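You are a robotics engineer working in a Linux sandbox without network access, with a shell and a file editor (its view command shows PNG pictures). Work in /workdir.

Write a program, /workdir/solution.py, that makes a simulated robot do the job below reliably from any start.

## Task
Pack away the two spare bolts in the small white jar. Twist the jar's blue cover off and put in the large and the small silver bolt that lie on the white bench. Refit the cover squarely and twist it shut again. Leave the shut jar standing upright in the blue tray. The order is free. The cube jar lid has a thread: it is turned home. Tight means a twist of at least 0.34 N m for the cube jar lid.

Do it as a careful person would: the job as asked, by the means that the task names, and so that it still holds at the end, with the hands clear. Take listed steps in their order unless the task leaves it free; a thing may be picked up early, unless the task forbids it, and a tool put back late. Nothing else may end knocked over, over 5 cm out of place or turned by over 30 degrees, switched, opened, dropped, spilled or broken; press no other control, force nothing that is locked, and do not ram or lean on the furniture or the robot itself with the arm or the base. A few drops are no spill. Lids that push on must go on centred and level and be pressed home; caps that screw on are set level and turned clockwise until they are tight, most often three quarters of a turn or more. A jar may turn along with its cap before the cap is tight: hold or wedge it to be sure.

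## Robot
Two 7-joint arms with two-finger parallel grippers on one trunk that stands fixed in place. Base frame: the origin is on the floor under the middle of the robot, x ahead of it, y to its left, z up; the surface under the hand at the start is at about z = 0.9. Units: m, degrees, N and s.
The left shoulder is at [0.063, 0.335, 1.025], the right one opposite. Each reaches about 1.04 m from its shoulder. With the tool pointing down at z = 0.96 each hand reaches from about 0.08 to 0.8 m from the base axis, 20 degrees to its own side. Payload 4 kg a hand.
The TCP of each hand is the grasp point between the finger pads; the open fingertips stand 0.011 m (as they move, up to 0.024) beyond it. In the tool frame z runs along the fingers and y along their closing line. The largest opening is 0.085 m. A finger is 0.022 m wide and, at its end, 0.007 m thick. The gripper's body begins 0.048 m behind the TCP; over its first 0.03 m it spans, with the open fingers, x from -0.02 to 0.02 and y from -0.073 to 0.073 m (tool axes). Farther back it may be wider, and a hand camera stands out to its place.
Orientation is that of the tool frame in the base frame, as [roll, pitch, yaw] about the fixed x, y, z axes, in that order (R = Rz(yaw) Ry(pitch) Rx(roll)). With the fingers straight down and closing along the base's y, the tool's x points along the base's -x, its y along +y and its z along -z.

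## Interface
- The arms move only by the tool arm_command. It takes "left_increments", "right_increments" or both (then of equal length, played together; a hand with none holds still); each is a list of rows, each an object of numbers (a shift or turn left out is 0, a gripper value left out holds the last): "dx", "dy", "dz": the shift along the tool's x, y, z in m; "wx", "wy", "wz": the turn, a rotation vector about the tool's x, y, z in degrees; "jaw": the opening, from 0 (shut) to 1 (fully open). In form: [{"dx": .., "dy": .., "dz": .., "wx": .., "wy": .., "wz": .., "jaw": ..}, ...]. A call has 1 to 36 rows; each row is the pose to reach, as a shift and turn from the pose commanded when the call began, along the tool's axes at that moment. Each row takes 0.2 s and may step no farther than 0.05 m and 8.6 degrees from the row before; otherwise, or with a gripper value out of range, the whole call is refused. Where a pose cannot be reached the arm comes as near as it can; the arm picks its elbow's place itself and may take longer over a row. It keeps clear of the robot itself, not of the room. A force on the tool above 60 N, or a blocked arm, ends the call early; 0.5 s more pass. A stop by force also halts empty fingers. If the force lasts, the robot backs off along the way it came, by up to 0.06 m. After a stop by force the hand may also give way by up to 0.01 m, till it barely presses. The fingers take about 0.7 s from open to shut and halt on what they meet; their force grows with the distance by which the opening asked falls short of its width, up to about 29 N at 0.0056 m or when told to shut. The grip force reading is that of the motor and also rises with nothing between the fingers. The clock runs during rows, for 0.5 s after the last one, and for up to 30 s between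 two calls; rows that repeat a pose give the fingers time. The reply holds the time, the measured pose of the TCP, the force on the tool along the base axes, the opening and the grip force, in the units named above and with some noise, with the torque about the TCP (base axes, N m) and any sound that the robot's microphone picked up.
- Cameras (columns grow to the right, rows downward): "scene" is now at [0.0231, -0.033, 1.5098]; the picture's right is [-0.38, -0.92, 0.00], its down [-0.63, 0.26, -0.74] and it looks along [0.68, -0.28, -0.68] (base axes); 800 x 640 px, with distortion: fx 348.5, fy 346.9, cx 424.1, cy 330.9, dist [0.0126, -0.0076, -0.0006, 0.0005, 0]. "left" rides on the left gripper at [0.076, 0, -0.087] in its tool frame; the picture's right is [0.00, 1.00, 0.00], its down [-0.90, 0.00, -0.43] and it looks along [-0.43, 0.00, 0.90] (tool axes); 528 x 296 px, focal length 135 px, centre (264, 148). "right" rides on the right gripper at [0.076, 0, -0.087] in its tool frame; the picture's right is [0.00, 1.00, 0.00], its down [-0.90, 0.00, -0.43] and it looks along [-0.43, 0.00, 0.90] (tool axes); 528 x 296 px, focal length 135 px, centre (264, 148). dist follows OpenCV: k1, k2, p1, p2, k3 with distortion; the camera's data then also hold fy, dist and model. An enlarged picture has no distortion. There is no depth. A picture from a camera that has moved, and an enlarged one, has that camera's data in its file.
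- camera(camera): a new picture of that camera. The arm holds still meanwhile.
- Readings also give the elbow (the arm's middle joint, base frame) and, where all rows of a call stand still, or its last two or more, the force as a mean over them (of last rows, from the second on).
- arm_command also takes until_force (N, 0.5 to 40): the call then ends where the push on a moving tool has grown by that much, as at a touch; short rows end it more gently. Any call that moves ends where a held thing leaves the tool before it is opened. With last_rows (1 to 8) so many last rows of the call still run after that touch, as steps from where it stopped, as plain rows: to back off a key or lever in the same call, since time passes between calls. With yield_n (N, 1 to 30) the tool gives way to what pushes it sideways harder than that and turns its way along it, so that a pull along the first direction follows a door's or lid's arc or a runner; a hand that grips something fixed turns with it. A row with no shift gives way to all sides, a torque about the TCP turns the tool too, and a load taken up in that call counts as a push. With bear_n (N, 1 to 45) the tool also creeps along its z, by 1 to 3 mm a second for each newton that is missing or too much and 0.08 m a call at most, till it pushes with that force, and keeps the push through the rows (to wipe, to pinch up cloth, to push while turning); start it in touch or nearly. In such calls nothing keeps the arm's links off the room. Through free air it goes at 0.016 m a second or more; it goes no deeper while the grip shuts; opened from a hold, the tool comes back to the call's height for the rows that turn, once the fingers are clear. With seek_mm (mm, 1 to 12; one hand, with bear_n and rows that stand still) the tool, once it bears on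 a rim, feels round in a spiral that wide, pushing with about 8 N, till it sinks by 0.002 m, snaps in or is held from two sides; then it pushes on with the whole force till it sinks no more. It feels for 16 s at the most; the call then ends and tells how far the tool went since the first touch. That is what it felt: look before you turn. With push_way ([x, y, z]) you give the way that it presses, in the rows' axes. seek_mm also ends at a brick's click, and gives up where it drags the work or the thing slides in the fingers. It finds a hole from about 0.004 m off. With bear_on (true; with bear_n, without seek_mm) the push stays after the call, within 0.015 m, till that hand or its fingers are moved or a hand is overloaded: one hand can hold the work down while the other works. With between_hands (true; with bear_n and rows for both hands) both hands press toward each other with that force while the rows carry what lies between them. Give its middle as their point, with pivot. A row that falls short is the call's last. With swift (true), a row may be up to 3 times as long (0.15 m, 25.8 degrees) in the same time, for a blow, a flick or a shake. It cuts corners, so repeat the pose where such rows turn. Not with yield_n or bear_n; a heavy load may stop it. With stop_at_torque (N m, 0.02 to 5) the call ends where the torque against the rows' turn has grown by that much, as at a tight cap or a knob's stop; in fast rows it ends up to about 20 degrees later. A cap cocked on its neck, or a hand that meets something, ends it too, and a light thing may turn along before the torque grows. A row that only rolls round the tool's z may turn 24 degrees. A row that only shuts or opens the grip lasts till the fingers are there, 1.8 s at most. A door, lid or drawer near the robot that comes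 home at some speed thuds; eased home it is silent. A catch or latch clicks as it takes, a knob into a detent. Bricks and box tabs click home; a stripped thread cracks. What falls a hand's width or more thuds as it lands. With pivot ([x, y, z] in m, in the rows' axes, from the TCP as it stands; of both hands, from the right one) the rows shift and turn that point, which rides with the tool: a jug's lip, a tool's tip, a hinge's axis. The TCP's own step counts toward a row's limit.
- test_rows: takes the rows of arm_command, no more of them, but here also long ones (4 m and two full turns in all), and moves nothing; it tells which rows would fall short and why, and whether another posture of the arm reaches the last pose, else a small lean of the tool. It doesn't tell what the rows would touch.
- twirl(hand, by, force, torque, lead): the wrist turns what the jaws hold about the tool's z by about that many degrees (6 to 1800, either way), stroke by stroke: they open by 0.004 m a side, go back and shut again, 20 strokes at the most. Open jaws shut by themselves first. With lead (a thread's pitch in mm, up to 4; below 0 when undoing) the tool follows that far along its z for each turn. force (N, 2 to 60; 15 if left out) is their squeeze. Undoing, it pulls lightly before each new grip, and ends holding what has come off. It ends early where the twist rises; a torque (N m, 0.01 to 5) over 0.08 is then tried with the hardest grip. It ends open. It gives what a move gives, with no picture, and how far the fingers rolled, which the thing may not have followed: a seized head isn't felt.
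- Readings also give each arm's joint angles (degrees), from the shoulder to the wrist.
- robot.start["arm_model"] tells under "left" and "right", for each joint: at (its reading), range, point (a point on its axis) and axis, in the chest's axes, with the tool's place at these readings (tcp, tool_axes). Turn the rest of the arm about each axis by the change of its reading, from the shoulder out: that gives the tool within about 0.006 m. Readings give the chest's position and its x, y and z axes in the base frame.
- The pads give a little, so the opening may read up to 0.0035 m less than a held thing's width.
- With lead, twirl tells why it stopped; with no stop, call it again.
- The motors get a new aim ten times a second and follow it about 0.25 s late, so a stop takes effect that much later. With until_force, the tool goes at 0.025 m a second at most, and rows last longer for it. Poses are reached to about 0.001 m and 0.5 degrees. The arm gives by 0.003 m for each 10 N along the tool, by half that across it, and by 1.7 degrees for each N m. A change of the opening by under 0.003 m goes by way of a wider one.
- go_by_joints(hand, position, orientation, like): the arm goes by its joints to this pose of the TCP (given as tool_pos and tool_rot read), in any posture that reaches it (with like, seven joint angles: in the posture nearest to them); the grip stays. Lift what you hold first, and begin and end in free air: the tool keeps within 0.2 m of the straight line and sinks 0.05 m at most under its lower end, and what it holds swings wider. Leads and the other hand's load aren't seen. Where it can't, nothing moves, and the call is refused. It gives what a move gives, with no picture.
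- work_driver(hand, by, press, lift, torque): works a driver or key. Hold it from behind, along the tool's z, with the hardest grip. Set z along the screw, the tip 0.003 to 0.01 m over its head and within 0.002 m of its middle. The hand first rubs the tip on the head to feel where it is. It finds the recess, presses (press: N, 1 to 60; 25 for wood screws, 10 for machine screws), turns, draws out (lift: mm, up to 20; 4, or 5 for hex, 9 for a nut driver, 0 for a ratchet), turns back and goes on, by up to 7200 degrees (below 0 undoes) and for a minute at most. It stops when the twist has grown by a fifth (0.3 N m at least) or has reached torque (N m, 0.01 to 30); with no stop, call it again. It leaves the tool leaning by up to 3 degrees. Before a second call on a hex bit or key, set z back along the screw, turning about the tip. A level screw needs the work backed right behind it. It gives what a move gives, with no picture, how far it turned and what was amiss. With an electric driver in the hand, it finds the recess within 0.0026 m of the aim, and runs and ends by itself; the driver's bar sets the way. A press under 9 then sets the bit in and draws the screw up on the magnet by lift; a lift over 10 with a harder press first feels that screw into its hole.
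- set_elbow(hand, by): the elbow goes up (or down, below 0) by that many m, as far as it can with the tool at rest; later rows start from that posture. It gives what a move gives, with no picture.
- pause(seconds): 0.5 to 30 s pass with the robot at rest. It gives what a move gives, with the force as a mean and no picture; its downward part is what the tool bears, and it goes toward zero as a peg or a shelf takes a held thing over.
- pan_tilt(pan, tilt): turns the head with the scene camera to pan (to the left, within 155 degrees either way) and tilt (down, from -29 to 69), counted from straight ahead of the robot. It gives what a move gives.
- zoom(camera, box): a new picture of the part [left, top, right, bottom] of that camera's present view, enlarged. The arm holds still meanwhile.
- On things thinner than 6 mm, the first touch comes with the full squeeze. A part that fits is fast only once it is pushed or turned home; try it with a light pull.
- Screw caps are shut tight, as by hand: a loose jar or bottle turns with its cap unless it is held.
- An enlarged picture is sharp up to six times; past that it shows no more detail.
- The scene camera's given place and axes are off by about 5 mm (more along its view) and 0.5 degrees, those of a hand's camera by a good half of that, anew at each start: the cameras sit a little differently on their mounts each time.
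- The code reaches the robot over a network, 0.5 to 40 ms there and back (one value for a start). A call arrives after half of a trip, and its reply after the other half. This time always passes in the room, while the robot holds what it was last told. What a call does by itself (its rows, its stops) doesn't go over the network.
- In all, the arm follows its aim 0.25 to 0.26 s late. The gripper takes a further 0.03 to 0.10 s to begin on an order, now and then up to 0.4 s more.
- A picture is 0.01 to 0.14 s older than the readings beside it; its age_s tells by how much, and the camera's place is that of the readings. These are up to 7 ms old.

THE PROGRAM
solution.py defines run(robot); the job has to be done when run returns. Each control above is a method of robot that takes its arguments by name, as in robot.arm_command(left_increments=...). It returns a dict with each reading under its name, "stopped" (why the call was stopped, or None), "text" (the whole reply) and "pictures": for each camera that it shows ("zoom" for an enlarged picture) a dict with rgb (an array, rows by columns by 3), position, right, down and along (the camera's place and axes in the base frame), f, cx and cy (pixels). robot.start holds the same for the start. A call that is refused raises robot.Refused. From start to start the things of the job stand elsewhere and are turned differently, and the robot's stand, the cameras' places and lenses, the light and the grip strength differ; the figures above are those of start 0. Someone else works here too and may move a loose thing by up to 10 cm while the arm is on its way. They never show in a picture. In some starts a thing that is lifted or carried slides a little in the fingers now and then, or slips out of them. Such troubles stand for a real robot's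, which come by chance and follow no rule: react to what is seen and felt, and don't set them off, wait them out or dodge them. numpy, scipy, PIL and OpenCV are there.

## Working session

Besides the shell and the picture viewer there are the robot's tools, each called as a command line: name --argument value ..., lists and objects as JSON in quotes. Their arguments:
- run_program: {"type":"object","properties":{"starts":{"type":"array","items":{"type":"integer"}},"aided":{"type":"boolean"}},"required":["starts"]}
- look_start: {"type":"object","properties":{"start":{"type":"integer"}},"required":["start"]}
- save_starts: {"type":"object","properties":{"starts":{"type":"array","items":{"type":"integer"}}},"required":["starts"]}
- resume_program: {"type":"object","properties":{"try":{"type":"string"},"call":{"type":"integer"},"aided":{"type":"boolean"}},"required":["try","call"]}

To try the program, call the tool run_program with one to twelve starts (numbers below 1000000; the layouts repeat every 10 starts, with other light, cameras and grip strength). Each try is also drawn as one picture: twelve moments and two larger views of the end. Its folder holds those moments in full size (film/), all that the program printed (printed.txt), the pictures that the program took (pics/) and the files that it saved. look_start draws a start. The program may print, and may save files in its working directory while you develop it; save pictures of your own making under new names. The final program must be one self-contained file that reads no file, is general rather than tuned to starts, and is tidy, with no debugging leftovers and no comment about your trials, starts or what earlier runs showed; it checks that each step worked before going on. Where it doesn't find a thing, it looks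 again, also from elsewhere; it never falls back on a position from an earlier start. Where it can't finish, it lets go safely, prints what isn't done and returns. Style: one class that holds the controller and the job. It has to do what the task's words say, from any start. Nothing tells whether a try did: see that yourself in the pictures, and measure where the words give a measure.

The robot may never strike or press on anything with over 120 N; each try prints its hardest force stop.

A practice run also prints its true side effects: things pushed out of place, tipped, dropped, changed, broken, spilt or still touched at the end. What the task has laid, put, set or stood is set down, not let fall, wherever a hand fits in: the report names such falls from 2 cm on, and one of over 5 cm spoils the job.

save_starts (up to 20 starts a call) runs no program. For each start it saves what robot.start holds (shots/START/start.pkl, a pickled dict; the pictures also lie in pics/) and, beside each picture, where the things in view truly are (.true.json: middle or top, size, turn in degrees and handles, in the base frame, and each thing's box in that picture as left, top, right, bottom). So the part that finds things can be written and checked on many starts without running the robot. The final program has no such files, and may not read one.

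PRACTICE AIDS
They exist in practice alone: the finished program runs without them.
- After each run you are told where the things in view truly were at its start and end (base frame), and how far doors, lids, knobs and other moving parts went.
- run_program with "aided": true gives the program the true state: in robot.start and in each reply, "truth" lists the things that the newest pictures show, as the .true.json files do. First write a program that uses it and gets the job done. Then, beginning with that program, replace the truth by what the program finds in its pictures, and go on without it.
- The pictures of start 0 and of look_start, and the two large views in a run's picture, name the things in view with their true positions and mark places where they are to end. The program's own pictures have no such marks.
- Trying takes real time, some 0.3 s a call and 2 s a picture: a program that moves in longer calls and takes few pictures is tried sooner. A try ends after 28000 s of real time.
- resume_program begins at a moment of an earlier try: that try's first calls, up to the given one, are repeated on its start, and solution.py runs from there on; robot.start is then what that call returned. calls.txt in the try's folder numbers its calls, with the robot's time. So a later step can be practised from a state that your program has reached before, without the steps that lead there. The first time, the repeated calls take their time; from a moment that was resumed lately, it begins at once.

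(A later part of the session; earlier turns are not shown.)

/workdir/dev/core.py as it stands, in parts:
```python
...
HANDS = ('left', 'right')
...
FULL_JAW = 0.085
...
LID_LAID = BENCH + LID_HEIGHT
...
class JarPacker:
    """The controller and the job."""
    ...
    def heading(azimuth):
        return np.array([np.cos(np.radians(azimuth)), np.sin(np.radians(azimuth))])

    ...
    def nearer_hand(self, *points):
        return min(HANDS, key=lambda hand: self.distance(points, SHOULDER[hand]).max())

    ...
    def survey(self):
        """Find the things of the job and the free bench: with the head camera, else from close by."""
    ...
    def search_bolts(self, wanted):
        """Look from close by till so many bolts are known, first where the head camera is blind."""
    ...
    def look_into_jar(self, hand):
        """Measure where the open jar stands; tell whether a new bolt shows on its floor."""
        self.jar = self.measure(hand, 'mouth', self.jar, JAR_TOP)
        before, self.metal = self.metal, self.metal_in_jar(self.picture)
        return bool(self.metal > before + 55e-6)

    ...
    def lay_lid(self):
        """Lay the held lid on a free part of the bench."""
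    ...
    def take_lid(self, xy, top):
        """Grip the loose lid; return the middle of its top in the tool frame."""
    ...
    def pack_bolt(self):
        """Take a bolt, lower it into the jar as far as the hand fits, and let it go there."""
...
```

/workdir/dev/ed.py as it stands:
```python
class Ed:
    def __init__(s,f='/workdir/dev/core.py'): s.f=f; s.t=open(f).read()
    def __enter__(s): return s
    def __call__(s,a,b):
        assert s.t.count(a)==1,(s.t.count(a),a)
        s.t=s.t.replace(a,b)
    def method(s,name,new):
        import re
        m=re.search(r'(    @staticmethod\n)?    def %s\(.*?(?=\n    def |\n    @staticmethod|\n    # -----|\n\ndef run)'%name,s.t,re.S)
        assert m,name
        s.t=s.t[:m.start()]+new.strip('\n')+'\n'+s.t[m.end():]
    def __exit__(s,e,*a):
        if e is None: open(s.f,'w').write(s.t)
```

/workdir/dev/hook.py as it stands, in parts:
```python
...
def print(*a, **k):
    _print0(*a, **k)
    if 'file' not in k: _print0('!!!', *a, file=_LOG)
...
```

run_program --starts '[36,45,46,47,48,49,50,51,52,53,54,55]' --aided true

```text
start 36: the program ran to its end; ended at 356 s after 177 calls; force stops 0; side effects: none; picture: runs/017_start36/film.png
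truly, at the start (base frame, m): cube jar middle [0.57, 0.05, 0.938], turned -90.0 degrees; large bolt middle [0.435, 0.315, 0.907], turned -64.0 degrees; small bolt middle [0.54, -0.169, 0.905], turned -14.0 degrees; blue tray top [0.497, -0.306, 0.902], turned 25.0 degrees; blue tray middle [0.497, -0.306, 0.916], turned 25.0 degrees; cube jar lid middle [0.57, 0.05, 0.971], turned -90.0 degrees
truly, at the end (base frame, m): cube jar middle [0.497, -0.305, 0.94], turned -92.0 degrees; blue tray top [0.497, -0.306, 0.902], turned 25.0 degrees; cube jar lid middle [0.497, -0.305, 0.974], turned -59.0 degrees; blue tray middle [0.497, -0.306, 0.916], turned 25.0 degrees
Done: both bolts are in the jar, its lid is tight and it stands in the blue tray.
calls 177 pics 33

start 45: the program ran to its end; ended at 339 s after 171 calls; force stops 0; side effects: none; picture: runs/017_start45/film.png
truly, at the start (base frame, m): cube jar middle [0.47, 0.05, 0.938], turned -90.0 degrees; large bolt middle [0.349, -0.007, 0.907], turned -8.0 degrees; small bolt middle [0.508, -0.04, 0.905], turned 133.0 degrees; blue tray top [0.509, -0.191, 0.902], turned -88.0 degrees; cube jar lid middle [0.47, 0.05, 0.971], turned -90.0 degrees; blue tray middle [0.509, -0.191, 0.916], turned -88.0 degrees; green cube middle [0.7, -0.222, 0.915], turned -100.0 degrees; red cube middle [0.7, -0.175, 0.915], turned -89.0 degrees; yellow cube middle [0.7, -0.128, 0.915], turned -102.0 degrees; fibreboard offcut middle [0.653, 0.064, 0.903], turned -125.0 degrees; usb stick middle [0.676, -0.035, 0.904], turned -70.0 degrees; green cube middle [0.758, -0.222, 0.915], turned -85.0 degrees; yellow cube middle [0.758, -0.175, 0.915], turned -98.0 degrees; catch tray middle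 [0.72, -0.374, 0.916], turned -92.0 degrees; blue cube middle [0.758, -0.128, 0.915], turned -87.0 degrees; spares tray middle [0.76, -0.175, 0.912], turned -90.0 degrees
truly, at the end (base frame, m): cube jar middle [0.509, -0.192, 0.94], turned -92.0 degrees; large bolt middle [0.524, -0.188, 0.911], turned 99.0 degrees; blue tray top [0.509, -0.191, 0.902], turned -88.0 degrees; belt conveyor middle [0.735, -0.752, 0.941], turned -92.0 degrees; marker pen middle [0.65, 0.34, 0.909], turned -78.0 degrees
Done: both bolts are in the jar, its lid is tight and it stands in the blue tray.
calls 171 pics 33

start 46: the program ran to its end; ended at 349 s after 177 calls; force stops 0; side effects: none; picture: runs/017_start46/film.png
truly, at the start (base frame, m): cube jar middle [0.57, 0.05, 0.938], turned -90.0 degrees; large bolt middle [0.435, 0.315, 0.907], turned -64.0 degrees; small bolt middle [0.54, -0.169, 0.905], turned -14.0 degrees; blue tray top [0.497, -0.306, 0.902], turned 25.0 degrees; cube jar lid middle [0.57, 0.05, 0.971], turned -90.0 degrees; blue tray middle [0.497, -0.306, 0.916], turned 25.0 degrees
truly, at the end (base frame, m): cube jar middle [0.498, -0.307, 0.94], turned -92.0 degrees; large bolt middle [0.493, -0.303, 0.917], turned -55.0 degrees; blue tray top [0.497, -0.306, 0.902], turned 25.0 degrees; cube jar lid middle [0.498, -0.307, 0.974], turned -55.0 degrees; blue tray middle [0.497, -0.306, 0.916], turned 25.0 degrees
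Done: both bolts are in the jar, its lid is tight and it stands in the blue tray.
calls 177 pics 33

start 47: the program ran to its end; ended at 423 s after 218 calls; force stops 0; side effects: none; picture: runs/017_start47/film.png
truly, at the start (base frame, m): cube jar middle [0.52, 0.0, 0.938], turned -90.0 degrees; large bolt middle [0.411, 0.113, 0.907], turned -129.0 degrees; blue tray top [0.599, -0.177, 0.902], turned -31.0 degrees; cube jar lid middle [0.52, 0.0, 0.971], turned -90.0 degrees; blue tray middle [0.599, -0.177, 0.916], turned -31.0 degrees; marker pen middle [0.7, 0.29, 0.909], turned -78.0 degrees; fibreboard offcut middle [0.703, 0.013, 0.903], turned -125.0 degrees; hex key middle [0.77, 0.18, 0.902], turned -110.0 degrees
truly, at the end (base frame, m): cube jar middle [0.599, -0.177, 0.94], turned -92.0 degrees; large bolt middle [0.616, -0.182, 0.921], turned -43.0 degrees; blue tray top [0.599, -0.177, 0.902], turned -31.0 degrees
Looking again: the lid slipped out of the fingers
Looking again: the lid is not square in the fingers
Done: both bolts are in the jar, its lid is tight and it stands in the blue tray.
calls 218 pics 48

start 48: the program ran to its end; ended at 372 s after 190 calls; force stops 0; side effects: none; picture: runs/017_start48/film.png
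truly, at the start (base frame, m): cube jar middle [0.47, 0.05, 0.938], turned -90.0 degrees; large bolt middle [0.507, 0.155, 0.907], turned 11.0 degrees; small bolt middle [0.458, 0.123, 0.905], turned 169.0 degrees; blue tray top [0.429, -0.48, 0.902], turned -9.0 degrees; cube jar lid middle [0.47, 0.05, 0.971], turned -90.0 degrees; fibreboard offcut middle [0.653, 0.063, 0.903], turned -125.0 degrees; usb stick middle [0.676, -0.035, 0.904], turned -70.0 degrees; yellow cube middle [0.7, -0.128, 0.915], turned -102.0 degrees; red cube middle [0.7, -0.175, 0.915], turned -89.0 degrees; blue tray middle [0.429, -0.48, 0.916], turned -9.0 degrees; green cube middle [0.7, -0.222, 0.915], turned -100.0 degrees; marker pen middle [0.65, 0.34, 0.909], turned -78.0 degrees
truly, at the end (base frame, m): cube jar middle [0.429, -0.481, 0.94], turned -91.0 degrees; large bolt middle [0.43, -0.478, 0.913], turned -38.0 degrees; blue tray top [0.429, -0.48, 0.902], turned -9.0 degrees; cube jar lid middle [0.429, -0.481, 0.974], turned -68.0 degrees; blue tray middle [0.429, -0.48, 0.916], turned -9.0 degrees; belt conveyor middle [0.735, -0.752, 0.941], turned -92.0 degrees; marker pen middle [0.65, 0.34, 0.909], turned -78.0 degrees
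Done: both bolts are in the jar, its lid is tight and it stands in the blue tray.
calls 190 pics 35

start 49: the program ran to its end; ended at 359 s after 179 calls; force stops 0; side effects: none; picture: runs/017_start49/film.png
truly, at the start (base frame, m): cube jar middle [0.52, 0.1, 0.938], turned -90.0 degrees; large bolt middle [0.411, 0.247, 0.907], turned 1.0 degrees; small bolt middle [0.408, -0.054, 0.905], turned 50.0 degrees; blue tray top [0.605, -0.171, 0.902], turned 37.0 degrees; cube jar lid middle [0.52, 0.1, 0.971], turned -90.0 degrees; blue tray middle [0.605, -0.171, 0.916], turned 37.0 degrees
truly, at the end (base frame, m): cube jar middle [0.607, -0.171, 0.94], turned -92.0 degrees; large bolt middle [0.609, -0.165, 0.913], turned -27.0 degrees; blue tray top [0.605, -0.171, 0.902], turned 37.0 degrees
Done: both bolts are in the jar, its lid is tight and it stands in the blue tray.
calls 179 pics 33

start 50: the program ran to its end; ended at 408 s after 200 calls; force stops 0; side effects: none; picture: runs/017_start50/film.png
truly, at the start (base frame, m): cube jar middle [0.47, 0.1, 0.938], turned -90.0 degrees; small bolt middle [0.397, -0.138, 0.905], turned -38.0 degrees; blue tray top [0.515, -0.309, 0.902], turned -18.0 degrees; cube jar lid middle [0.47, 0.1, 0.971], turned -90.0 degrees; blue tray middle [0.515, -0.309, 0.916], turned -18.0 degrees; fibreboard offcut middle [0.653, 0.113, 0.903], turned -125.0 degrees; usb stick middle [0.676, 0.015, 0.904], turned -70.0 degrees
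truly, at the end (base frame, m): cube jar middle [0.517, -0.308, 0.94], turned -93.0 degrees; blue tray top [0.515, -0.309, 0.902], turned -18.0 degrees; cube jar lid middle [0.517, -0.308, 0.974], turned -177.0 degrees; marker pen middle [0.65, 0.39, 0.909], turned -78.0 degrees; belt conveyor middle [0.735, -0.702, 0.941], turned -92.0 degrees; blue tray middle [0.515, -0.309, 0.916], turned -18.0 degrees
Done: both bolts are in the jar, its lid is tight and it stands in the blue tray.
calls 200 pics 36

start 51: the program ran to its end; ended at 352 s after 178 calls; force stops 0; side effects: none; picture: runs/017_start51/film.png
truly, at the start (base frame, m): cube jar middle [0.52, 0.05, 0.938], turned -90.0 degrees; large bolt middle [0.408, 0.275, 0.907], turned 27.0 degrees; small bolt middle [0.381, 0.07, 0.905], turned -40.0 degrees; blue tray top [0.615, -0.194, 0.902], turned 60.0 degrees; cube jar lid middle [0.52, 0.05, 0.971], turned -90.0 degrees; blue tray middle [0.615, -0.194, 0.916], turned 60.0 degrees; usb stick middle [0.726, -0.035, 0.904], turned -70.0 degrees; fibreboard offcut middle [0.703, 0.064, 0.903], turned -125.0 degrees
truly, at the end (base frame, m): cube jar middle [0.615, -0.193, 0.94], turned -92.0 degrees; large bolt middle [0.615, -0.19, 0.913], turned -43.0 degrees; blue tray top [0.615, -0.194, 0.902], turned 60.0 degrees
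Done: both bolts are in the jar, its lid is tight and it stands in the blue tray.
calls 178 pics 33

start 52: the program ran to its end; ended at 409 s after 198 calls; force stops 0; side effects: none; picture: runs/017_start52/film.png
truly, at the start (base frame, m): cube jar middle [0.57, 0.1, 0.938], turned -90.0 degrees; large bolt middle [0.675, 0.259, 0.907], turned -98.0 degrees; small bolt middle [0.439, 0.016, 0.905], turned 166.0 degrees; blue tray top [0.638, -0.332, 0.902], turned 25.0 degrees; cube jar lid middle [0.57, 0.1, 0.971], turned -90.0 degrees; fibreboard offcut middle [0.753, 0.113, 0.903], turned -125.0 degrees; blue tray middle [0.638, -0.332, 0.916], turned 25.0 degrees
truly, at the end (base frame, m): cube jar middle [0.639, -0.331, 0.94], turned -91.0 degrees; small bolt middle [0.649, -0.346, 0.91], turned 38.0 degrees; blue tray top [0.638, -0.332, 0.902], turned 25.0 degrees; cube jar lid middle [0.639, -0.331, 0.974], turned -145.0 degrees
Done: both bolts are in the jar, its lid is tight and it stands in the blue tray.
calls 198 pics 35

start 53: the program ran to its end; ended at 352 s after 177 calls; force stops 0; side effects: none; picture: runs/017_start53/film.png
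truly, at the start (base frame, m): cube jar middle [0.47, 0.05, 0.938], turned -90.0 degrees; large bolt middle [0.46, 0.27, 0.907], turned -168.0 degrees; small bolt middle [0.46, -0.064, 0.905], turned -111.0 degrees; blue tray top [0.369, -0.321, 0.902], turned -5.0 degrees; cube jar lid middle [0.47, 0.05, 0.971], turned -90.0 degrees; blue tray middle [0.369, -0.321, 0.916], turned -5.0 degrees; fibreboard offcut middle [0.653, 0.063, 0.903], turned -125.0 degrees; marker pen middle [0.65, 0.34, 0.909], turned -78.0 degrees; usb stick middle [0.676, -0.035, 0.904], turned -70.0 degrees
truly, at the end (base frame, m): cube jar middle [0.371, -0.322, 0.94], turned -92.0 degrees; large bolt middle [0.363, -0.317, 0.913], turned 133.0 degrees; blue tray top [0.369, -0.321, 0.902], turned -5.0 degrees; cube jar lid middle [0.371, -0.322, 0.974], turned -111.0 degrees; blue tray middle [0.369, -0.321, 0.916], turned -5.0 degrees; belt conveyor middle [0.735, -0.752, 0.941], turned -92.0 degrees; marker pen middle [0.65, 0.34, 0.909], turned -78.0 degrees
Done: both bolts are in the jar, its lid is tight and it stands in the blue tray.
calls 177 pics 33

start 54: the program ran to its end; ended at 358 s after 179 calls; force stops 0; side effects: none; picture: runs/017_start54/film.png
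truly, at the start (base frame, m): cube jar middle [0.57, 0.05, 0.938], turned -90.0 degrees; small bolt middle [0.642, -0.15, 0.905], turned -65.0 degrees; blue tray top [0.539, -0.1, 0.902], turned -77.0 degrees; blue tray middle [0.539, -0.1, 0.916], turned -77.0 degrees; cube jar lid middle [0.57, 0.05, 0.971], turned -90.0 degrees
truly, at the end (base frame, m): cube jar middle [0.54, -0.1, 0.94], turned -92.0 degrees; blue tray top [0.539, -0.1, 0.902], turned -77.0 degrees
Done: both bolts are in the jar, its lid is tight and it stands in the blue tray.
calls 179 pics 34

start 55: the program ran to its end; ended at 337 s after 171 calls; force stops 0; side effects: none; picture: runs/017_start55/film.png
truly, at the start (base frame, m): cube jar middle [0.47, 0.05, 0.938], turned -90.0 degrees; large bolt middle [0.349, -0.007, 0.907], turned -8.0 degrees; small bolt middle [0.508, -0.04, 0.905], turned 133.0 degrees; blue tray top [0.509, -0.191, 0.902], turned -89.0 degrees; cube jar lid middle [0.47, 0.05, 0.971], turned -90.0 degrees; blue tray middle [0.509, -0.191, 0.916], turned -89.0 degrees; fibreboard offcut middle [0.653, 0.063, 0.903], turned -125.0 degrees
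truly, at the end (base frame, m): cube jar middle [0.51, -0.191, 0.94], turned -93.0 degrees; large bolt middle [0.514, -0.186, 0.913], turned -60.0 degrees; blue tray top [0.509, -0.191, 0.902], turned -89.0 degrees; belt conveyor middle [0.735, -0.752, 0.941], turned -92.0 degrees; marker pen middle [0.65, 0.34, 0.909], turned -78.0 degrees
Done: both bolts are in the jar, its lid is tight and it stands in the blue tray.
calls 171 pics 33
```

```bash
cd /workdir/runs; python3 ../dev/ev.py 017 | cut -c1-330; grep -B14 'slipped' 017_start47/log.txt | sed -e 's/ q\[[^]]*\]//' | cut -c1-150;  grep -B22 'not square' 017_start47/log.txt | sed -e 's/ q\[[^]]*\]//' | cut -c1-150; grep -h metal_in 017*/log.txt | awk '{printf "%s ", $3} NR%4==0{printf "| "}'
```

```text
017_start36 356 s 
017_start45 338 s 
017_start46 349 s 
017_start47 423 s 64 open_jar/lay_lid/hover/move :stopped in row 10 (right hand): the held thing left the tool; the com | 64 Looking again: the lid slipped out of the fingers | 140 Looking again: the lid is not square in the fingers
017_start48 372 s 
017_start49 358 s 126 seek | 126 shut_jar/seat_lid :stopped in row 2 (right hand): it sank and bears again, or is held fr
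017_start50 408 s 
017_start51 351 s 
017_start52 409 s 145 seek | 145 shut_jar/seat_lid :stopped in row 2 (right hand): it sank and bears again, or is held fr
017_start53 352 s 
017_start54 358 s 
017_start55 336 s 
      TRUTH cube jar lid [0.521, -0.001, 0.974] 140.0 0
61 t129 open_jar/undo_lid/turn_lid/move r p[0.5219 -0.001 0.9876] az-45 F[3.9 -3.2 1.5] T[-0.06 -0.01 0.04] w0.0684
      TRUTH cube jar [0.521, 0.0, 0.938] -90.0 0
      TRUTH cube jar lid [0.521, 0.0, 0.975] -143.0 0
    = turn_lid  (77.0000 False) cpu0.0
62 t131 open_jar/undo_lid/move r p[0.519 0.0006 1.0003] az-45 F[0.2 0.5 -0.5] T[0.02 0.01 -0.01] w0.0684
      TRUTH cube jar [0.523, -0.001, 0.938] -90.0 0
      TRUTH cube jar lid [0.518, 0.002, 0.987] -143.0 0
    = lid_place  [0.4600 -0.0900] cpu0.0
63 t132 open_jar/lay_lid/hover/rise/move r p[0.5206 0.0008 1.0103] az-45 F[-1.0 -0.3 -0.1] T[0.01 0.0 -0.02] w0.0684
      TRUTH cube jar lid [0.519, 0.002, 0.997] -143.0 0
64 t136 open_jar/lay_lid/hover/move r p[0.4588 -0.0896 1.0109] az16 F[0.0 -0.1 -0.6] T[0.02 0.01 0.0] w0.0000 STOP:stopped in row 10 (right hand): the
      TRUTH cube jar [0.522, -0.001, 0.938] -90.0 0
      TRUTH cube jar lid [0.454, -0.087, 0.907] -82.0 0
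!!! Looking again: the lid slipped out of the fingers
127 t248 shut_jar/seat_lid/take_lid/measure/look_down/hover/park/move l p[0.4612 0.0442 1.1095] az-36 F[0.5 0.1 1.8] T[-0.01 -0.04 -0.01] w0.0001
128 t251 shut_jar/seat_lid/take_lid/measure/look_down/hover/park/swing_upright/swing l p[0.3597 0.5502 1.1703] az-24 F[0.9 0.0 -0.3] T[0.02 0.01 0.0] 
129 t255 shut_jar/seat_lid/take_lid/measure/look_down/hover/swing_upright/swing r p[0.3887 -0.128 1.1096] az32 F[0.5 0.2 0.3] T[-0.01 -0.02 -0.03] w0.
130 t257 shut_jar/seat_lid/take_lid/measure/look_down/hover/move r p[0.3889 -0.1266 1.0246] az32 F[-0.5 -0.1 -1.0] T[0.03 -0.03 0.05] w0.0852
131 t257 shut_jar/seat_lid/take_lid/measure/look_down/look
    = find_blue lid (1.0000 [0.4539 -0.0867 0.9133]) cpu0.1
132 t257 shut_jar/seat_lid/take_lid/jaws r p[0.389 -0.1266 1.0251] az32 F[0.7 0.5 0.3] T[0.02 0.0 -0.03] w0.0852
133 t259 shut_jar/seat_lid/take_lid/hover/move r p[0.4543 -0.0879 1.0242] az32 F[-0.8 0.9 -0.6] T[-0.02 -0.02 -0.02] w0.0852
134 t265 shut_jar/seat_lid/take_lid/lower r p[0.4533 -0.0856 0.9187] az32 F[-0.1 -0.1 0.4] T[-0.02 0.0 0.0] w0.0852
135 t266 shut_jar/seat_lid/take_lid/take/grip/jaws r p[0.4533 -0.0856 0.9186] az32 F[0.4 -0.5 -1.0] T[0.01 -0.02 0.0] w0.0689
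      TRUTH cube jar lid [0.453, -0.085, 0.907] -82.0 0
136 t266 shut_jar/seat_lid/lid_in_hand/look
    = find_blue lid (1.0000 [0.4528 -0.0854 0.9141]) cpu0.1
    = lid_in_hand  [-0.0004 -0.0004 0.0045] cpu0.2
137 t269 shut_jar/seat_lid/measure/look_down/hover/rise/move r p[0.4537 -0.0876 1.0237] az32 F[0.2 0.5 0.0] T[0.0 0.0 -0.04] w0.0689
      TRUTH cube jar lid [0.454, -0.087, 1.012] -82.0 0
138 t272 shut_jar/seat_lid/measure/look_down/hover/move r p[0.4698 0.0525 1.0252] az-45 F[1.1 0.1 -0.9] T[0.01 -0.01 0.01] w0.0689
      TRUTH cube jar lid [0.47, 0.052, 1.024] -160.0 1
139 t272 shut_jar/seat_lid/measure/look_down/look
    = find_mouth  (0.9726 [0.5234 -0.0006]) cpu0.1
140 t272 shut_jar/seat_lid/lid_in_hand/look
    = find_blue lid (0e-6 None) cpu0.1
!!! Looking again: the lid is not square in the fingers
0e-6 176e-6 182e-6 468e-6 | 0e-6 143e-6 124e-6 422e-6 | 0e-6 140e-6 149e-6 289e-6 | 0e-6 161e-6 156e-6 168e-6 | 310e-6 0e-6 182e-6 176e-6 | 283e-6 0e-6 307e-6 376e-6 | 491e-6 0e-6 140e-6 144e-6 | 493e-6 0e-6 248e-6 212e-6 | 353e-6 0e-6 384e-6 383e-6 | 543e-6 0e-6 104e-6 106e-6 | 283e-6 0e-6 300e-6 305e-6 | 574e-6 0e-6 59e-6 55e-6 | 321e-6 
```

```bash
cd /workdir/dev; cat > sl.py <<'E'
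# slides of carried things, from aided logs
import re,sys,os,numpy as np
for r in sorted(os.listdir('/workdir/runs')):
    if not r.startswith(tuple(sys.argv[1:])): continue
    L=open(f'/workdir/runs/{r}/log.txt').read().split('\n')
    calls=[];T={}
    for l in L:
        m=re.match(r'(\d+) t(\d+) (\S+) ([lr]) p\[(.*?)\] az(\S+) .* w(\S+)',l)
        if m: calls.append(dict(n=int(m[1]),t=int(m[2]),st=m[3],h=m[4],p=np.array([float(a) for a in m[5].split()]),az=float(m[6]),w=float(m[7]),T=dict(T)))
        m=re.match(r'\s+TRUTH (.*) \[(.*)\] (\S+) (\S+)',l)
        if m:
            T[m[1]]=(np.array(eval(m[2])),float(m[3]),float(m[4]))
            if calls: calls[-1]['T']=dict(T)
    ev=[];prev={}
    for c in calls:
        for name,(p,yaw,tilt) in c['T'].items():
            if name in('blue tray','cube jar'): continue
            d=p-c['p']; a=np.radians(c['az']); d=np.array([d[0]*np.cos(a)+d[1]*np.sin(a),-d[0]*np.sin(a)+d[1]*np.cos(a),d[2]])
            held=np.linalg.norm(d)<0.035 and (0.06<c['w']<0.073 if 'lid' in name else 0.003<c['w']<0.018)
            k=(name,c['h'])
            if held and k in prev and np.linalg.norm(d-prev[k][0])>0.0028 and 'turn_lid' not in c['st']:
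                ev.append(f"{c['n']} {c['st'].split('/')[0]}/{c['st'].split('/')[-2]} {name[-8:]} {((d-prev[k][0])*1000).round().astype(int)} tilt{tilt:.0f}")
            if held: prev[k]=(d,)
            elif c['h']==k[1]: prev.pop(k,None)
    if ev: print(r,' | '.join(ev))
E
python3 sl.py 013 014 017 | cut -c1-420
```

```text
Traceback (most recent call last):
  File "/workdir/dev/sl.py", line 9, in <module>
    if m: calls.append(dict(n=int(m[1]),t=int(m[2]),st=m[3],h=m[4],p=np.array([float(a) for a in m[5].split()]),az=float(m[6]),w=float(m[7]),T=dict(T)))
                                                                                                                                 ~~~~~^^^^^^
ValueError: could not convert string to float: 'as'
```

```bash
cd /workdir/dev; sed -i 's/ az(\\S+) \.\* w(\\S+)/ az(\\S+) .*?\\] w(\\S+)/' sl.py; python3 sl.py 013 014 017 | cut -c1-420
```

```text
013_start3 113 shut_jar/hover  jar lid [1 1 7] tilt2
014_start21 119 shut_jar/hover  jar lid [0 0 3] tilt3
014_start26 129 shut_jar/rise  jar lid [0 0 6] tilt0 | 133 shut_jar/seat_lid  jar lid [ 0 -1  4] tilt0
014_start29 113 shut_jar/hover  jar lid [-1  0  6] tilt2
017_start47 138 shut_jar/hover  jar lid [ 0 -1 11] tilt1
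017_start49 82 pack_bolts/hover rge bolt [2 0 3] tilt32
```

```bash
cd /workdir/dev; python3 - <<'E'
from ed import Ed
with Ed() as rep:
    rep("slack = 0.1 * (picture['position'][2] - top)","slack = max(0.1 * (picture['position'][2] - top), 0.02)")
    rep("""            if not self.bolts and self.look_into_jar(self.nearer_hand(self.jar)):
                self.packed += 1
                continue
            self.search_bolts(1)
            if self.bolts:
                self.pack_bolt()
                continue
            self.vain_searches += 1
            if self.vain_searches < 2:
                self.not_bolts = []
                self.take_lid(self.lid, LID_LAID)
                self.lay_lid()
                self.survey()
""","""            self.search_bolts(1)
            if self.bolts:
                self.pack_bolt()
            elif self.look_into_jar(self.nearer_hand(self.jar)):
                self.packed += 1
            else:
                self.vain_searches += 1
                self.not_bolts = []
                if self.vain_searches < 2:
                    self.take_lid(self.lid, LID_LAID)
                    self.lay_lid()
                    self.survey()
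""")
    rep("a lost one is sought in the jar, on the bench and under the lid","a lost one is sought on the bench, in the jar and under the lid")
E
cat > chaos.py <<'E'

# ---- development fault injection
_R = [None]
_plan = {}
_call1 = JarPacker.call
_take0 = JarPacker.take
def _rng(self):
    if _R[0] is None: _R[0] = np.random.default_rng(int(self.robot.start['pictures']['scene']['rgb'][::7, ::7].sum()) + SEED)
    return _R[0]
_COUNT = {}
def _chaos(self, name, **kw):
    g = _rng(self)
    for hand in HANDS:
        rows = kw.get(hand + '_increments')
        if not rows or 'dx' not in rows[0] or hand not in self.load or 'bear_n' in kw: continue
        stack = [f.name for f in traceback.extract_stack()]
        if 'let_go' in stack: continue
        kind = 'bolt' if 'pack_bolt' in stack and 'make_room' not in stack else 'lay' if 'lay_lid' in stack else 'seat' if 'seat_lid' in stack else 'jar'
        if _COUNT.get(kind, 0) >= MAXD.get(kind, 1): continue
        if g.random() < PDROP.get(kind, 0) * len(rows) * 0.2:
            _COUNT[kind] = _COUNT.get(kind, 0) + 1
            k = int(g.integers(len(rows)))
            w = min((self.now[hand + '_grip_width'] + 0.012) / FULL_JAW, 1)
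            for r in rows[k:]: r['jaw'] = w
            print('!!! DROP', kind, 'row', k, 'of', len(rows), file=_LOG)
            kw.pop('until_force', None) if False else None
            r = _call1(self, name, **kw)
            _call1(self, 'arm_command', **{hand + '_increments': [{'jaw': 0.0}]})
            return r
    return _call1(self, name, **kw)
JarPacker.call = _chaos
def _shift(self):
    g = _rng(self); return g.uniform(0.02, 0.1) * self.heading(g.uniform(0, 360))
_measure0 = JarPacker.measure
def _measure(self, hand, kind, xy, *a, **k):
    g = _rng(self)
    if _COUNT.get('shift', 0) < MAXS and g.random() < PSHIFT:
        _COUNT['shift'] = _COUNT.get('shift', 0) + 1
        d = _shift(self)
        if g.random() < 0.5:
            print('!!! SHIFT before', kind, d.round(3), file=_LOG)
            return _measure0(self, hand, kind, np.array(xy[:2]) + d, *a, **k)
        p = np.array(_measure0(self, hand, kind, xy, *a, **k)); p[:2] += d
        print('!!! SHIFT after', kind, d.round(3), file=_LOG)
        return p
    return _measure0(self, hand, kind, xy, *a, **k)
JarPacker.measure = _measure
E
cat > cb.sh <<'E'
cd /workdir/dev; (cat core.py hook.py chaos.py; echo "$1") > ../solution.py
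E
sh cb.sh "SEED=1; PDROP=dict(lay=0.3,seat=0.06,bolt=0.06,jar=0.0); MAXD=dict(lay=1,seat=1,bolt=2); MAXS=0; PSHIFT=0"
```

```text
(no output)
```

run_program --starts '[60,61,62,63,64,65,66,67,68,69,71,74]' --aided true

```text
start 60: the program ran to its end; ended at 1304 s after 525 calls; force stops 0; side effects: none; picture: runs/018_start60/film.png
truly, at the start (base frame, m): cube jar middle [0.47, 0.1, 0.938], turned -90.0 degrees; small bolt middle [0.397, -0.138, 0.905], turned -38.0 degrees; blue tray top [0.515, -0.309, 0.902], turned -18.0 degrees; cube jar lid middle [0.47, 0.1, 0.971], turned -90.0 degrees; blue tray middle [0.515, -0.309, 0.916], turned -18.0 degrees; fibreboard offcut middle [0.653, 0.113, 0.903], turned -125.0 degrees; red cube middle [0.7, -0.125, 0.915], turned -89.0 degrees; green cube middle [0.7, -0.172, 0.915], turned -100.0 degrees; yellow cube middle [0.7, -0.078, 0.915], turned -102.0 degrees; usb stick middle [0.676, 0.015, 0.904], turned -70.0 degrees
truly, at the end (base frame, m): cube jar middle [0.434, 0.03, 0.938], turned -92.0 degrees; blue tray top [0.515, -0.309, 0.902], turned -18.0 degrees; marker pen middle [0.65, 0.39, 0.909], turned -78.0 degrees; belt conveyor middle [0.735, -0.702, 0.941], turned -92.0 degrees; blue tray middle [0.515, -0.309, 0.916], turned -18.0 degrees
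Looking again: the lid slipped out of the fingers
Looking again: the lid does not sit on the neck
Looking again: the lid does not sit on the neck
Looking again: the lid does not sit on the neck
Looking again: the lid does not sit on the neck
Looking again: the lid does not sit on the neck
Looking again: the lid does not sit on the neck
Looking again: the lid does not sit on the neck
Looking again: the lid does not sit on the neck
Looking again: the lid does not sit on the neck
Not done: lid not refitted and tight; jar not seen standing in the tray
calls 525 pics 134

start 61: the program ran to its end; ended at 610 s after 290 calls; force stops 0; side effects: none; picture: runs/018_start61/film.png
truly, at the start (base frame, m): cube jar middle [0.52, 0.05, 0.938], turned -90.0 degrees; large bolt middle [0.408, 0.275, 0.907], turned 26.0 degrees; small bolt middle [0.381, 0.07, 0.905], turned -40.0 degrees; blue tray top [0.615, -0.194, 0.902], turned 60.0 degrees; cube jar lid middle [0.52, 0.05, 0.971], turned -90.0 degrees; blue tray middle [0.615, -0.194, 0.916], turned 60.0 degrees; fibreboard offcut middle [0.703, 0.063, 0.903], turned -125.0 degrees
truly, at the end (base frame, m): cube jar middle [0.614, -0.193, 0.94], turned -7.0 degrees; large bolt middle [0.606, -0.199, 0.913], turned -41.0 degrees; blue tray top [0.615, -0.194, 0.902], turned 60.0 degrees
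Looking again: the lid slipped out of the fingers
Looking again: the lid does not come off
Looking again: the lid slipped out of the fingers
Done: both bolts are in the jar, its lid is tight and it stands in the blue tray.
calls 290 pics 49

start 62: the program ran to its end; ended at 421 s after 206 calls; force stops 0; side effects: none; picture: runs/018_start62/film.png
truly, at the start (base frame, m): cube jar middle [0.57, 0.1, 0.938], turned -90.0 degrees; large bolt middle [0.675, 0.259, 0.907], turned -98.0 degrees; small bolt middle [0.439, 0.016, 0.905], turned 166.0 degrees; blue tray top [0.638, -0.332, 0.902], turned 25.0 degrees; cube jar lid middle [0.57, 0.1, 0.971], turned -90.0 degrees; blue tray middle [0.638, -0.332, 0.916], turned 25.0 degrees
truly, at the end (base frame, m): cube jar middle [0.639, -0.332, 0.94], turned -92.0 degrees; blue tray top [0.638, -0.332, 0.902], turned 25.0 degrees; cube jar lid middle [0.639, -0.332, 0.974], turned -140.0 degrees
Looking again: the place for the lid was not free
Done: both bolts are in the jar, its lid is tight and it stands in the blue tray.
calls 206 pics 39

start 63: the program ran to its end; ended at 443 s after 225 calls; force stops 0; side effects: none; picture: runs/018_start63/film.png
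truly, at the start (base frame, m): cube jar middle [0.47, 0.05, 0.938], turned -90.0 degrees; large bolt middle [0.46, 0.27, 0.907], turned -168.0 degrees; small bolt middle [0.46, -0.064, 0.905], turned -111.0 degrees; blue tray top [0.369, -0.321, 0.902], turned -5.0 degrees; cube jar lid middle [0.47, 0.05, 0.971], turned -90.0 degrees; blue tray middle [0.369, -0.321, 0.916], turned -5.0 degrees; fibreboard offcut middle [0.653, 0.063, 0.903], turned -125.0 degrees; usb stick middle [0.676, -0.035, 0.904], turned -70.0 degrees; marker pen middle [0.65, 0.34, 0.909], turned -78.0 degrees; yellow cube middle [0.7, -0.128, 0.915], turned -102.0 degrees; red cube middle [0.7, -0.175, 0.915], turned -89.0 degrees
truly, at the end (base frame, m): cube jar middle [0.37, -0.322, 0.94], turned -92.0 degrees; large bolt middle [0.371, -0.313, 0.913], turned 129.0 degrees; blue tray top [0.369, -0.321, 0.902], turned -5.0 degrees; cube jar lid middle [0.37, -0.322, 0.974], turned -116.0 degrees; blue tray middle [0.369, -0.321, 0.916], turned -5.0 degrees; belt conveyor middle [0.735, -0.752, 0.941], turned -92.0 degrees; marker pen middle [0.65, 0.34, 0.909], turned -78.0 degrees
truly, parts that move: top pedestal drawer slides from 0 (shut) to 455 (open) mm: 0 at the start, 0 to 0 on the way, 0 at the end
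Looking again: the place for the lid was not free
Looking again: the bolt slipped out of the fingers
Done: both bolts are in the jar, its lid is tight and it stands in the blue tray.
calls 225 pics 51

start 64: the program ran to its end; ended at 920 s after 404 calls; force stops 0; side effects: none; picture: runs/018_start64/film.png
truly, at the start (base frame, m): cube jar middle [0.57, 0.05, 0.938], turned -90.0 degrees; large bolt middle [0.671, 0.213, 0.907], turned 68.0 degrees; small bolt middle [0.642, -0.15, 0.905], turned -65.0 degrees; blue tray top [0.539, -0.1, 0.902], turned -77.0 degrees; cube jar lid middle [0.57, 0.05, 0.971], turned -90.0 degrees; blue tray middle [0.539, -0.1, 0.916], turned -77.0 degrees; marker pen middle [0.75, 0.34, 0.909], turned -78.0 degrees
truly, at the end (base frame, m): cube jar middle [0.566, 0.029, 0.938], turned -95.0 degrees; large bolt middle [0.566, 0.03, 0.911], turned -33.0 degrees; small bolt middle [0.572, 0.015, 0.912], turned -132.0 degrees; blue tray top [0.539, -0.1, 0.902], turned -77.0 degrees
Looking again: the lid slipped out of the fingers
Looking again: the bolt slipped out of the fingers
Looking again: the lid does not sit on the neck
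Looking again: the lid does not sit on the neck
Looking again: the lid does not sit on the neck
Looking again: the lid does not sit on the neck
Looking again: the lid does not sit on the neck
Looking again: the lid slipped out of the fingers
Looking again: the lid is no longer where it was seen
Looking again: the lid is no longer where it was seen
Not done: lid not refitted and tight; jar not seen standing in the tray
calls 404 pics 113

start 65: the program ran to its end; ended at 656 s after 332 calls; force stops 0; side effects: none; picture: runs/018_start65/film.png
truly, at the start (base frame, m): cube jar middle [0.47, 0.05, 0.938], turned -90.0 degrees; large bolt middle [0.349, -0.007, 0.907], turned -8.0 degrees; small bolt middle [0.508, -0.04, 0.905], turned 133.0 degrees; blue tray top [0.509, -0.191, 0.902], turned -88.0 degrees; cube jar lid middle [0.47, 0.05, 0.971], turned -90.0 degrees; blue tray middle [0.509, -0.191, 0.916], turned -88.0 degrees; fibreboard offcut middle [0.653, 0.064, 0.903], turned -125.0 degrees
truly, at the end (base frame, m): cube jar middle [0.51, -0.19, 0.94], turned -92.0 degrees; large bolt middle [0.504, -0.184, 0.913], turned -167.0 degrees; small bolt middle [0.507, -0.168, 0.985], turned 157.0 degrees; blue tray top [0.509, -0.191, 0.902], turned -88.0 degrees; belt conveyor middle [0.735, -0.752, 0.941], turned -92.0 degrees; marker pen middle [0.65, 0.34, 0.909], turned -78.0 degrees
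Looking again: the place for the lid was not free
Looking again: the bolt slipped out of the fingers
Looking again: the bolt slipped out of the fingers
Looking again: the lid slipped out of the fingers
Not done: 1 of the bolts not in the jar
calls 332 pics 89

start 66: the program ran to its end; ended at 378 s after 188 calls; force stops 0; side effects: none; picture: runs/018_start66/film.png
truly, at the start (base frame, m): cube jar middle [0.57, 0.05, 0.938], turned -90.0 degrees; large bolt middle [0.435, 0.315, 0.907], turned -64.0 degrees; small bolt middle [0.54, -0.169, 0.905], turned -14.0 degrees; blue tray top [0.497, -0.306, 0.902], turned 25.0 degrees; cube jar lid middle [0.57, 0.05, 0.971], turned -90.0 degrees; blue tray middle [0.497, -0.306, 0.916], turned 25.0 degrees
truly, at the end (base frame, m): cube jar middle [0.498, -0.305, 0.94], turned -91.0 degrees; large bolt middle [0.486, -0.298, 0.921], turned 150.0 degrees; blue tray top [0.497, -0.306, 0.902], turned 25.0 degrees; cube jar lid middle [0.498, -0.305, 0.974], turned -56.0 degrees; blue tray middle [0.497, -0.306, 0.916], turned 25.0 degrees
Looking again: the place for the lid was not free
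Done: both bolts are in the jar, its lid is tight and it stands in the blue tray.
calls 188 pics 37

start 67: the program ran to its end; ended at 617 s after 361 calls; force stops 0; side effects: none; picture: runs/018_start67/film.png
truly, at the start (base frame, m): cube jar middle [0.52, 0.0, 0.938], turned -90.0 degrees; large bolt middle [0.411, 0.113, 0.907], turned -129.0 degrees; small bolt middle [0.62, 0.024, 0.905], turned -43.0 degrees; blue tray top [0.599, -0.177, 0.902], turned -31.0 degrees; cube jar lid middle [0.52, 0.0, 0.971], turned -90.0 degrees; blue tray middle [0.599, -0.177, 0.916], turned -31.0 degrees
truly, at the end (base frame, m): cube jar middle [0.46, 0.04, 0.938], turned -90.0 degrees; large bolt middle [0.471, 0.051, 0.91], turned 130.0 degrees; blue tray top [0.599, -0.177, 0.902], turned -31.0 degrees
Looking again: the lid slipped out of the fingers
Looking again: the bolt slipped out of the fingers
Looking again: the lid slipped out of the fingers
Looking again: the jar, its lid or the tray is not to be seen
Looking again: the jar, its lid or the tray is not to be seen
Looking again: the jar, its lid or the tray is not to be seen
Looking again: the jar, its lid or the tray is not to be seen
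Looking again: the jar, its lid or the tray is not to be seen
Looking again: the jar, its lid or the tray is not to be seen
Looking again: the jar, its lid or the tray is not to be seen
Not done: lid not refitted and tight; jar not seen standing in the tray
calls 361 pics 124

start 68: the program ran to its end; ended at 1153 s after 492 calls; force stops 0; side effects: none; picture: runs/018_start68/film.png
truly, at the start (base frame, m): cube jar middle [0.47, 0.05, 0.938], turned -90.0 degrees; large bolt middle [0.507, 0.155, 0.907], turned 11.0 degrees; small bolt middle [0.458, 0.123, 0.905], turned 169.0 degrees; blue tray top [0.429, -0.48, 0.902], turned -9.0 degrees; cube jar lid middle [0.47, 0.05, 0.971], turned -90.0 degrees; usb stick middle [0.676, -0.035, 0.904], turned -70.0 degrees; yellow cube middle [0.7, -0.128, 0.915], turned -102.0 degrees; red cube middle [0.7, -0.175, 0.915], turned -89.0 degrees; green cube middle [0.7, -0.222, 0.915], turned -100.0 degrees; fibreboard offcut middle [0.653, 0.063, 0.903], turned -125.0 degrees; blue tray middle [0.429, -0.48, 0.916], turned -9.0 degrees
truly, at the end (base frame, m): cube jar middle [0.514, -0.108, 0.938], turned -94.0 degrees; blue tray top [0.429, -0.48, 0.902], turned -9.0 degrees; blue tray middle [0.429, -0.48, 0.916], turned -9.0 degrees; belt conveyor middle [0.735, -0.752, 0.941], turned -92.0 degrees; marker pen middle [0.65, 0.34, 0.909], turned -78.0 degrees
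truly, parts that move: top pedestal drawer slides from 0 (shut) to 455 (open) mm: 0 at the start, 0 to 0 on the way, 0 at the end
Looking again: the bolt slipped out of the fingers
Looking again: the bolt slipped out of the fingers
Looking again: the lid slipped out of the fingers
Looking again: the lid does not sit on the neck
Looking again: the lid does not sit on the neck
Looking again: the lid does not sit on the neck
Looking again: the lid does not sit on the neck
Looking again: the lid does not sit on the neck
Looking again: the lid does not sit on the neck
Looking again: the lid does not sit on the neck
Not done: lid not refitted and tight; jar not seen standing in the tray
calls 492 pics 133

start 69: the program ran to its end; ended at 733 s after 397 calls; force stops 0; side effects: none; picture: runs/018_start69/film.png
truly, at the start (base frame, m): cube jar middle [0.52, 0.1, 0.938], turned -90.0 degrees; large bolt middle [0.411, 0.247, 0.907], turned 1.0 degrees; small bolt middle [0.408, -0.054, 0.905], turned 50.0 degrees; blue tray top [0.605, -0.171, 0.902], turned 37.0 degrees; cube jar lid middle [0.52, 0.1, 0.971], turned -90.0 degrees; blue tray middle [0.605, -0.171, 0.916], turned 37.0 degrees; marker pen middle [0.7, 0.39, 0.909], turned -78.0 degrees; fibreboard offcut middle [0.703, 0.113, 0.903], turned -125.0 degrees
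truly, at the end (base frame, m): cube jar middle [0.605, -0.173, 0.94], turned -93.0 degrees; large bolt middle [0.598, -0.167, 0.913], turned -42.0 degrees; small bolt middle [0.477, 0.082, 0.904], turned 39.0 degrees; blue tray top [0.605, -0.171, 0.902], turned 37.0 degrees
Looking again: the lid slipped out of the fingers
Looking again: the bolt slipped out of the fingers
Looking again: the bolt slipped out of the fingers
Looking again: a bolt is no longer where it was seen
Looking again: a bolt is no longer where it was seen
Looking again: a bolt is no longer where it was seen
Looking again: a bolt is no longer where it was seen
Not done: 1 of the bolts not in the jar
calls 397 pics 116

start 71: the program ran to its end; ended at 684 s after 383 calls; force stops 0; side effects: cube jar/cap is still touched; picture: runs/018_start71/film.png
truly, at the start (base frame, m): cube jar middle [0.52, 0.05, 0.938], turned -90.0 degrees; large bolt middle [0.408, 0.275, 0.907], turned 26.0 degrees; small bolt middle [0.381, 0.07, 0.905], turned -40.0 degrees; blue tray top [0.615, -0.194, 0.902], turned 60.0 degrees; cube jar lid middle [0.52, 0.05, 0.971], turned -90.0 degrees; blue tray middle [0.615, -0.194, 0.916], turned 60.0 degrees
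truly, at the end (base frame, m): cube jar middle [0.519, 0.055, 0.938], turned -163.0 degrees; large bolt middle [0.528, 0.055, 0.911], turned -49.0 degrees; blue tray top [0.615, -0.194, 0.902], turned 60.0 degrees
Looking again: the lid slipped out of the fingers
Looking again: the lid slipped out of the fingers
Looking again: the jar, its lid or the tray is not to be seen
Looking again: the jar, its lid or the tray is not to be seen
Looking again: the jar, its lid or the tray is not to be seen
Looking again: the jar, its lid or the tray is not to be seen
Looking again: the jar, its lid or the tray is not to be seen
Looking again: the jar, its lid or the tray is not to be seen
Looking again: the jar, its lid or the tray is not to be seen
Looking again: the jar, its lid or the tray is not to be seen
Not done: lid not refitted and tight; jar not seen standing in the tray
calls 383 pics 126

start 74: the program ran to its end; ended at 524 s after 274 calls; force stops 0; side effects: none; picture: runs/018_start74/film.png
truly, at the start (base frame, m): cube jar middle [0.57, 0.05, 0.938], turned -90.0 degrees; large bolt middle [0.671, 0.213, 0.907], turned 68.0 degrees; blue tray top [0.539, -0.1, 0.902], turned -77.0 degrees; blue tray middle [0.539, -0.1, 0.916], turned -77.0 degrees; cube jar lid middle [0.57, 0.05, 0.971], turned -90.0 degrees
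truly, at the end (base frame, m): cube jar middle [0.54, -0.1, 0.94], turned -92.0 degrees; blue tray top [0.539, -0.1, 0.902], turned -77.0 degrees
Looking again: the lid slipped out of the fingers
Looking again: the bolt slipped out of the fingers
Looking again: the bolt slipped out of the fingers
Looking again: the lid slipped out of the fingers
Done: both bolts are in the jar, its lid is tight and it stands in the blue tray.
calls 274 pics 62
```

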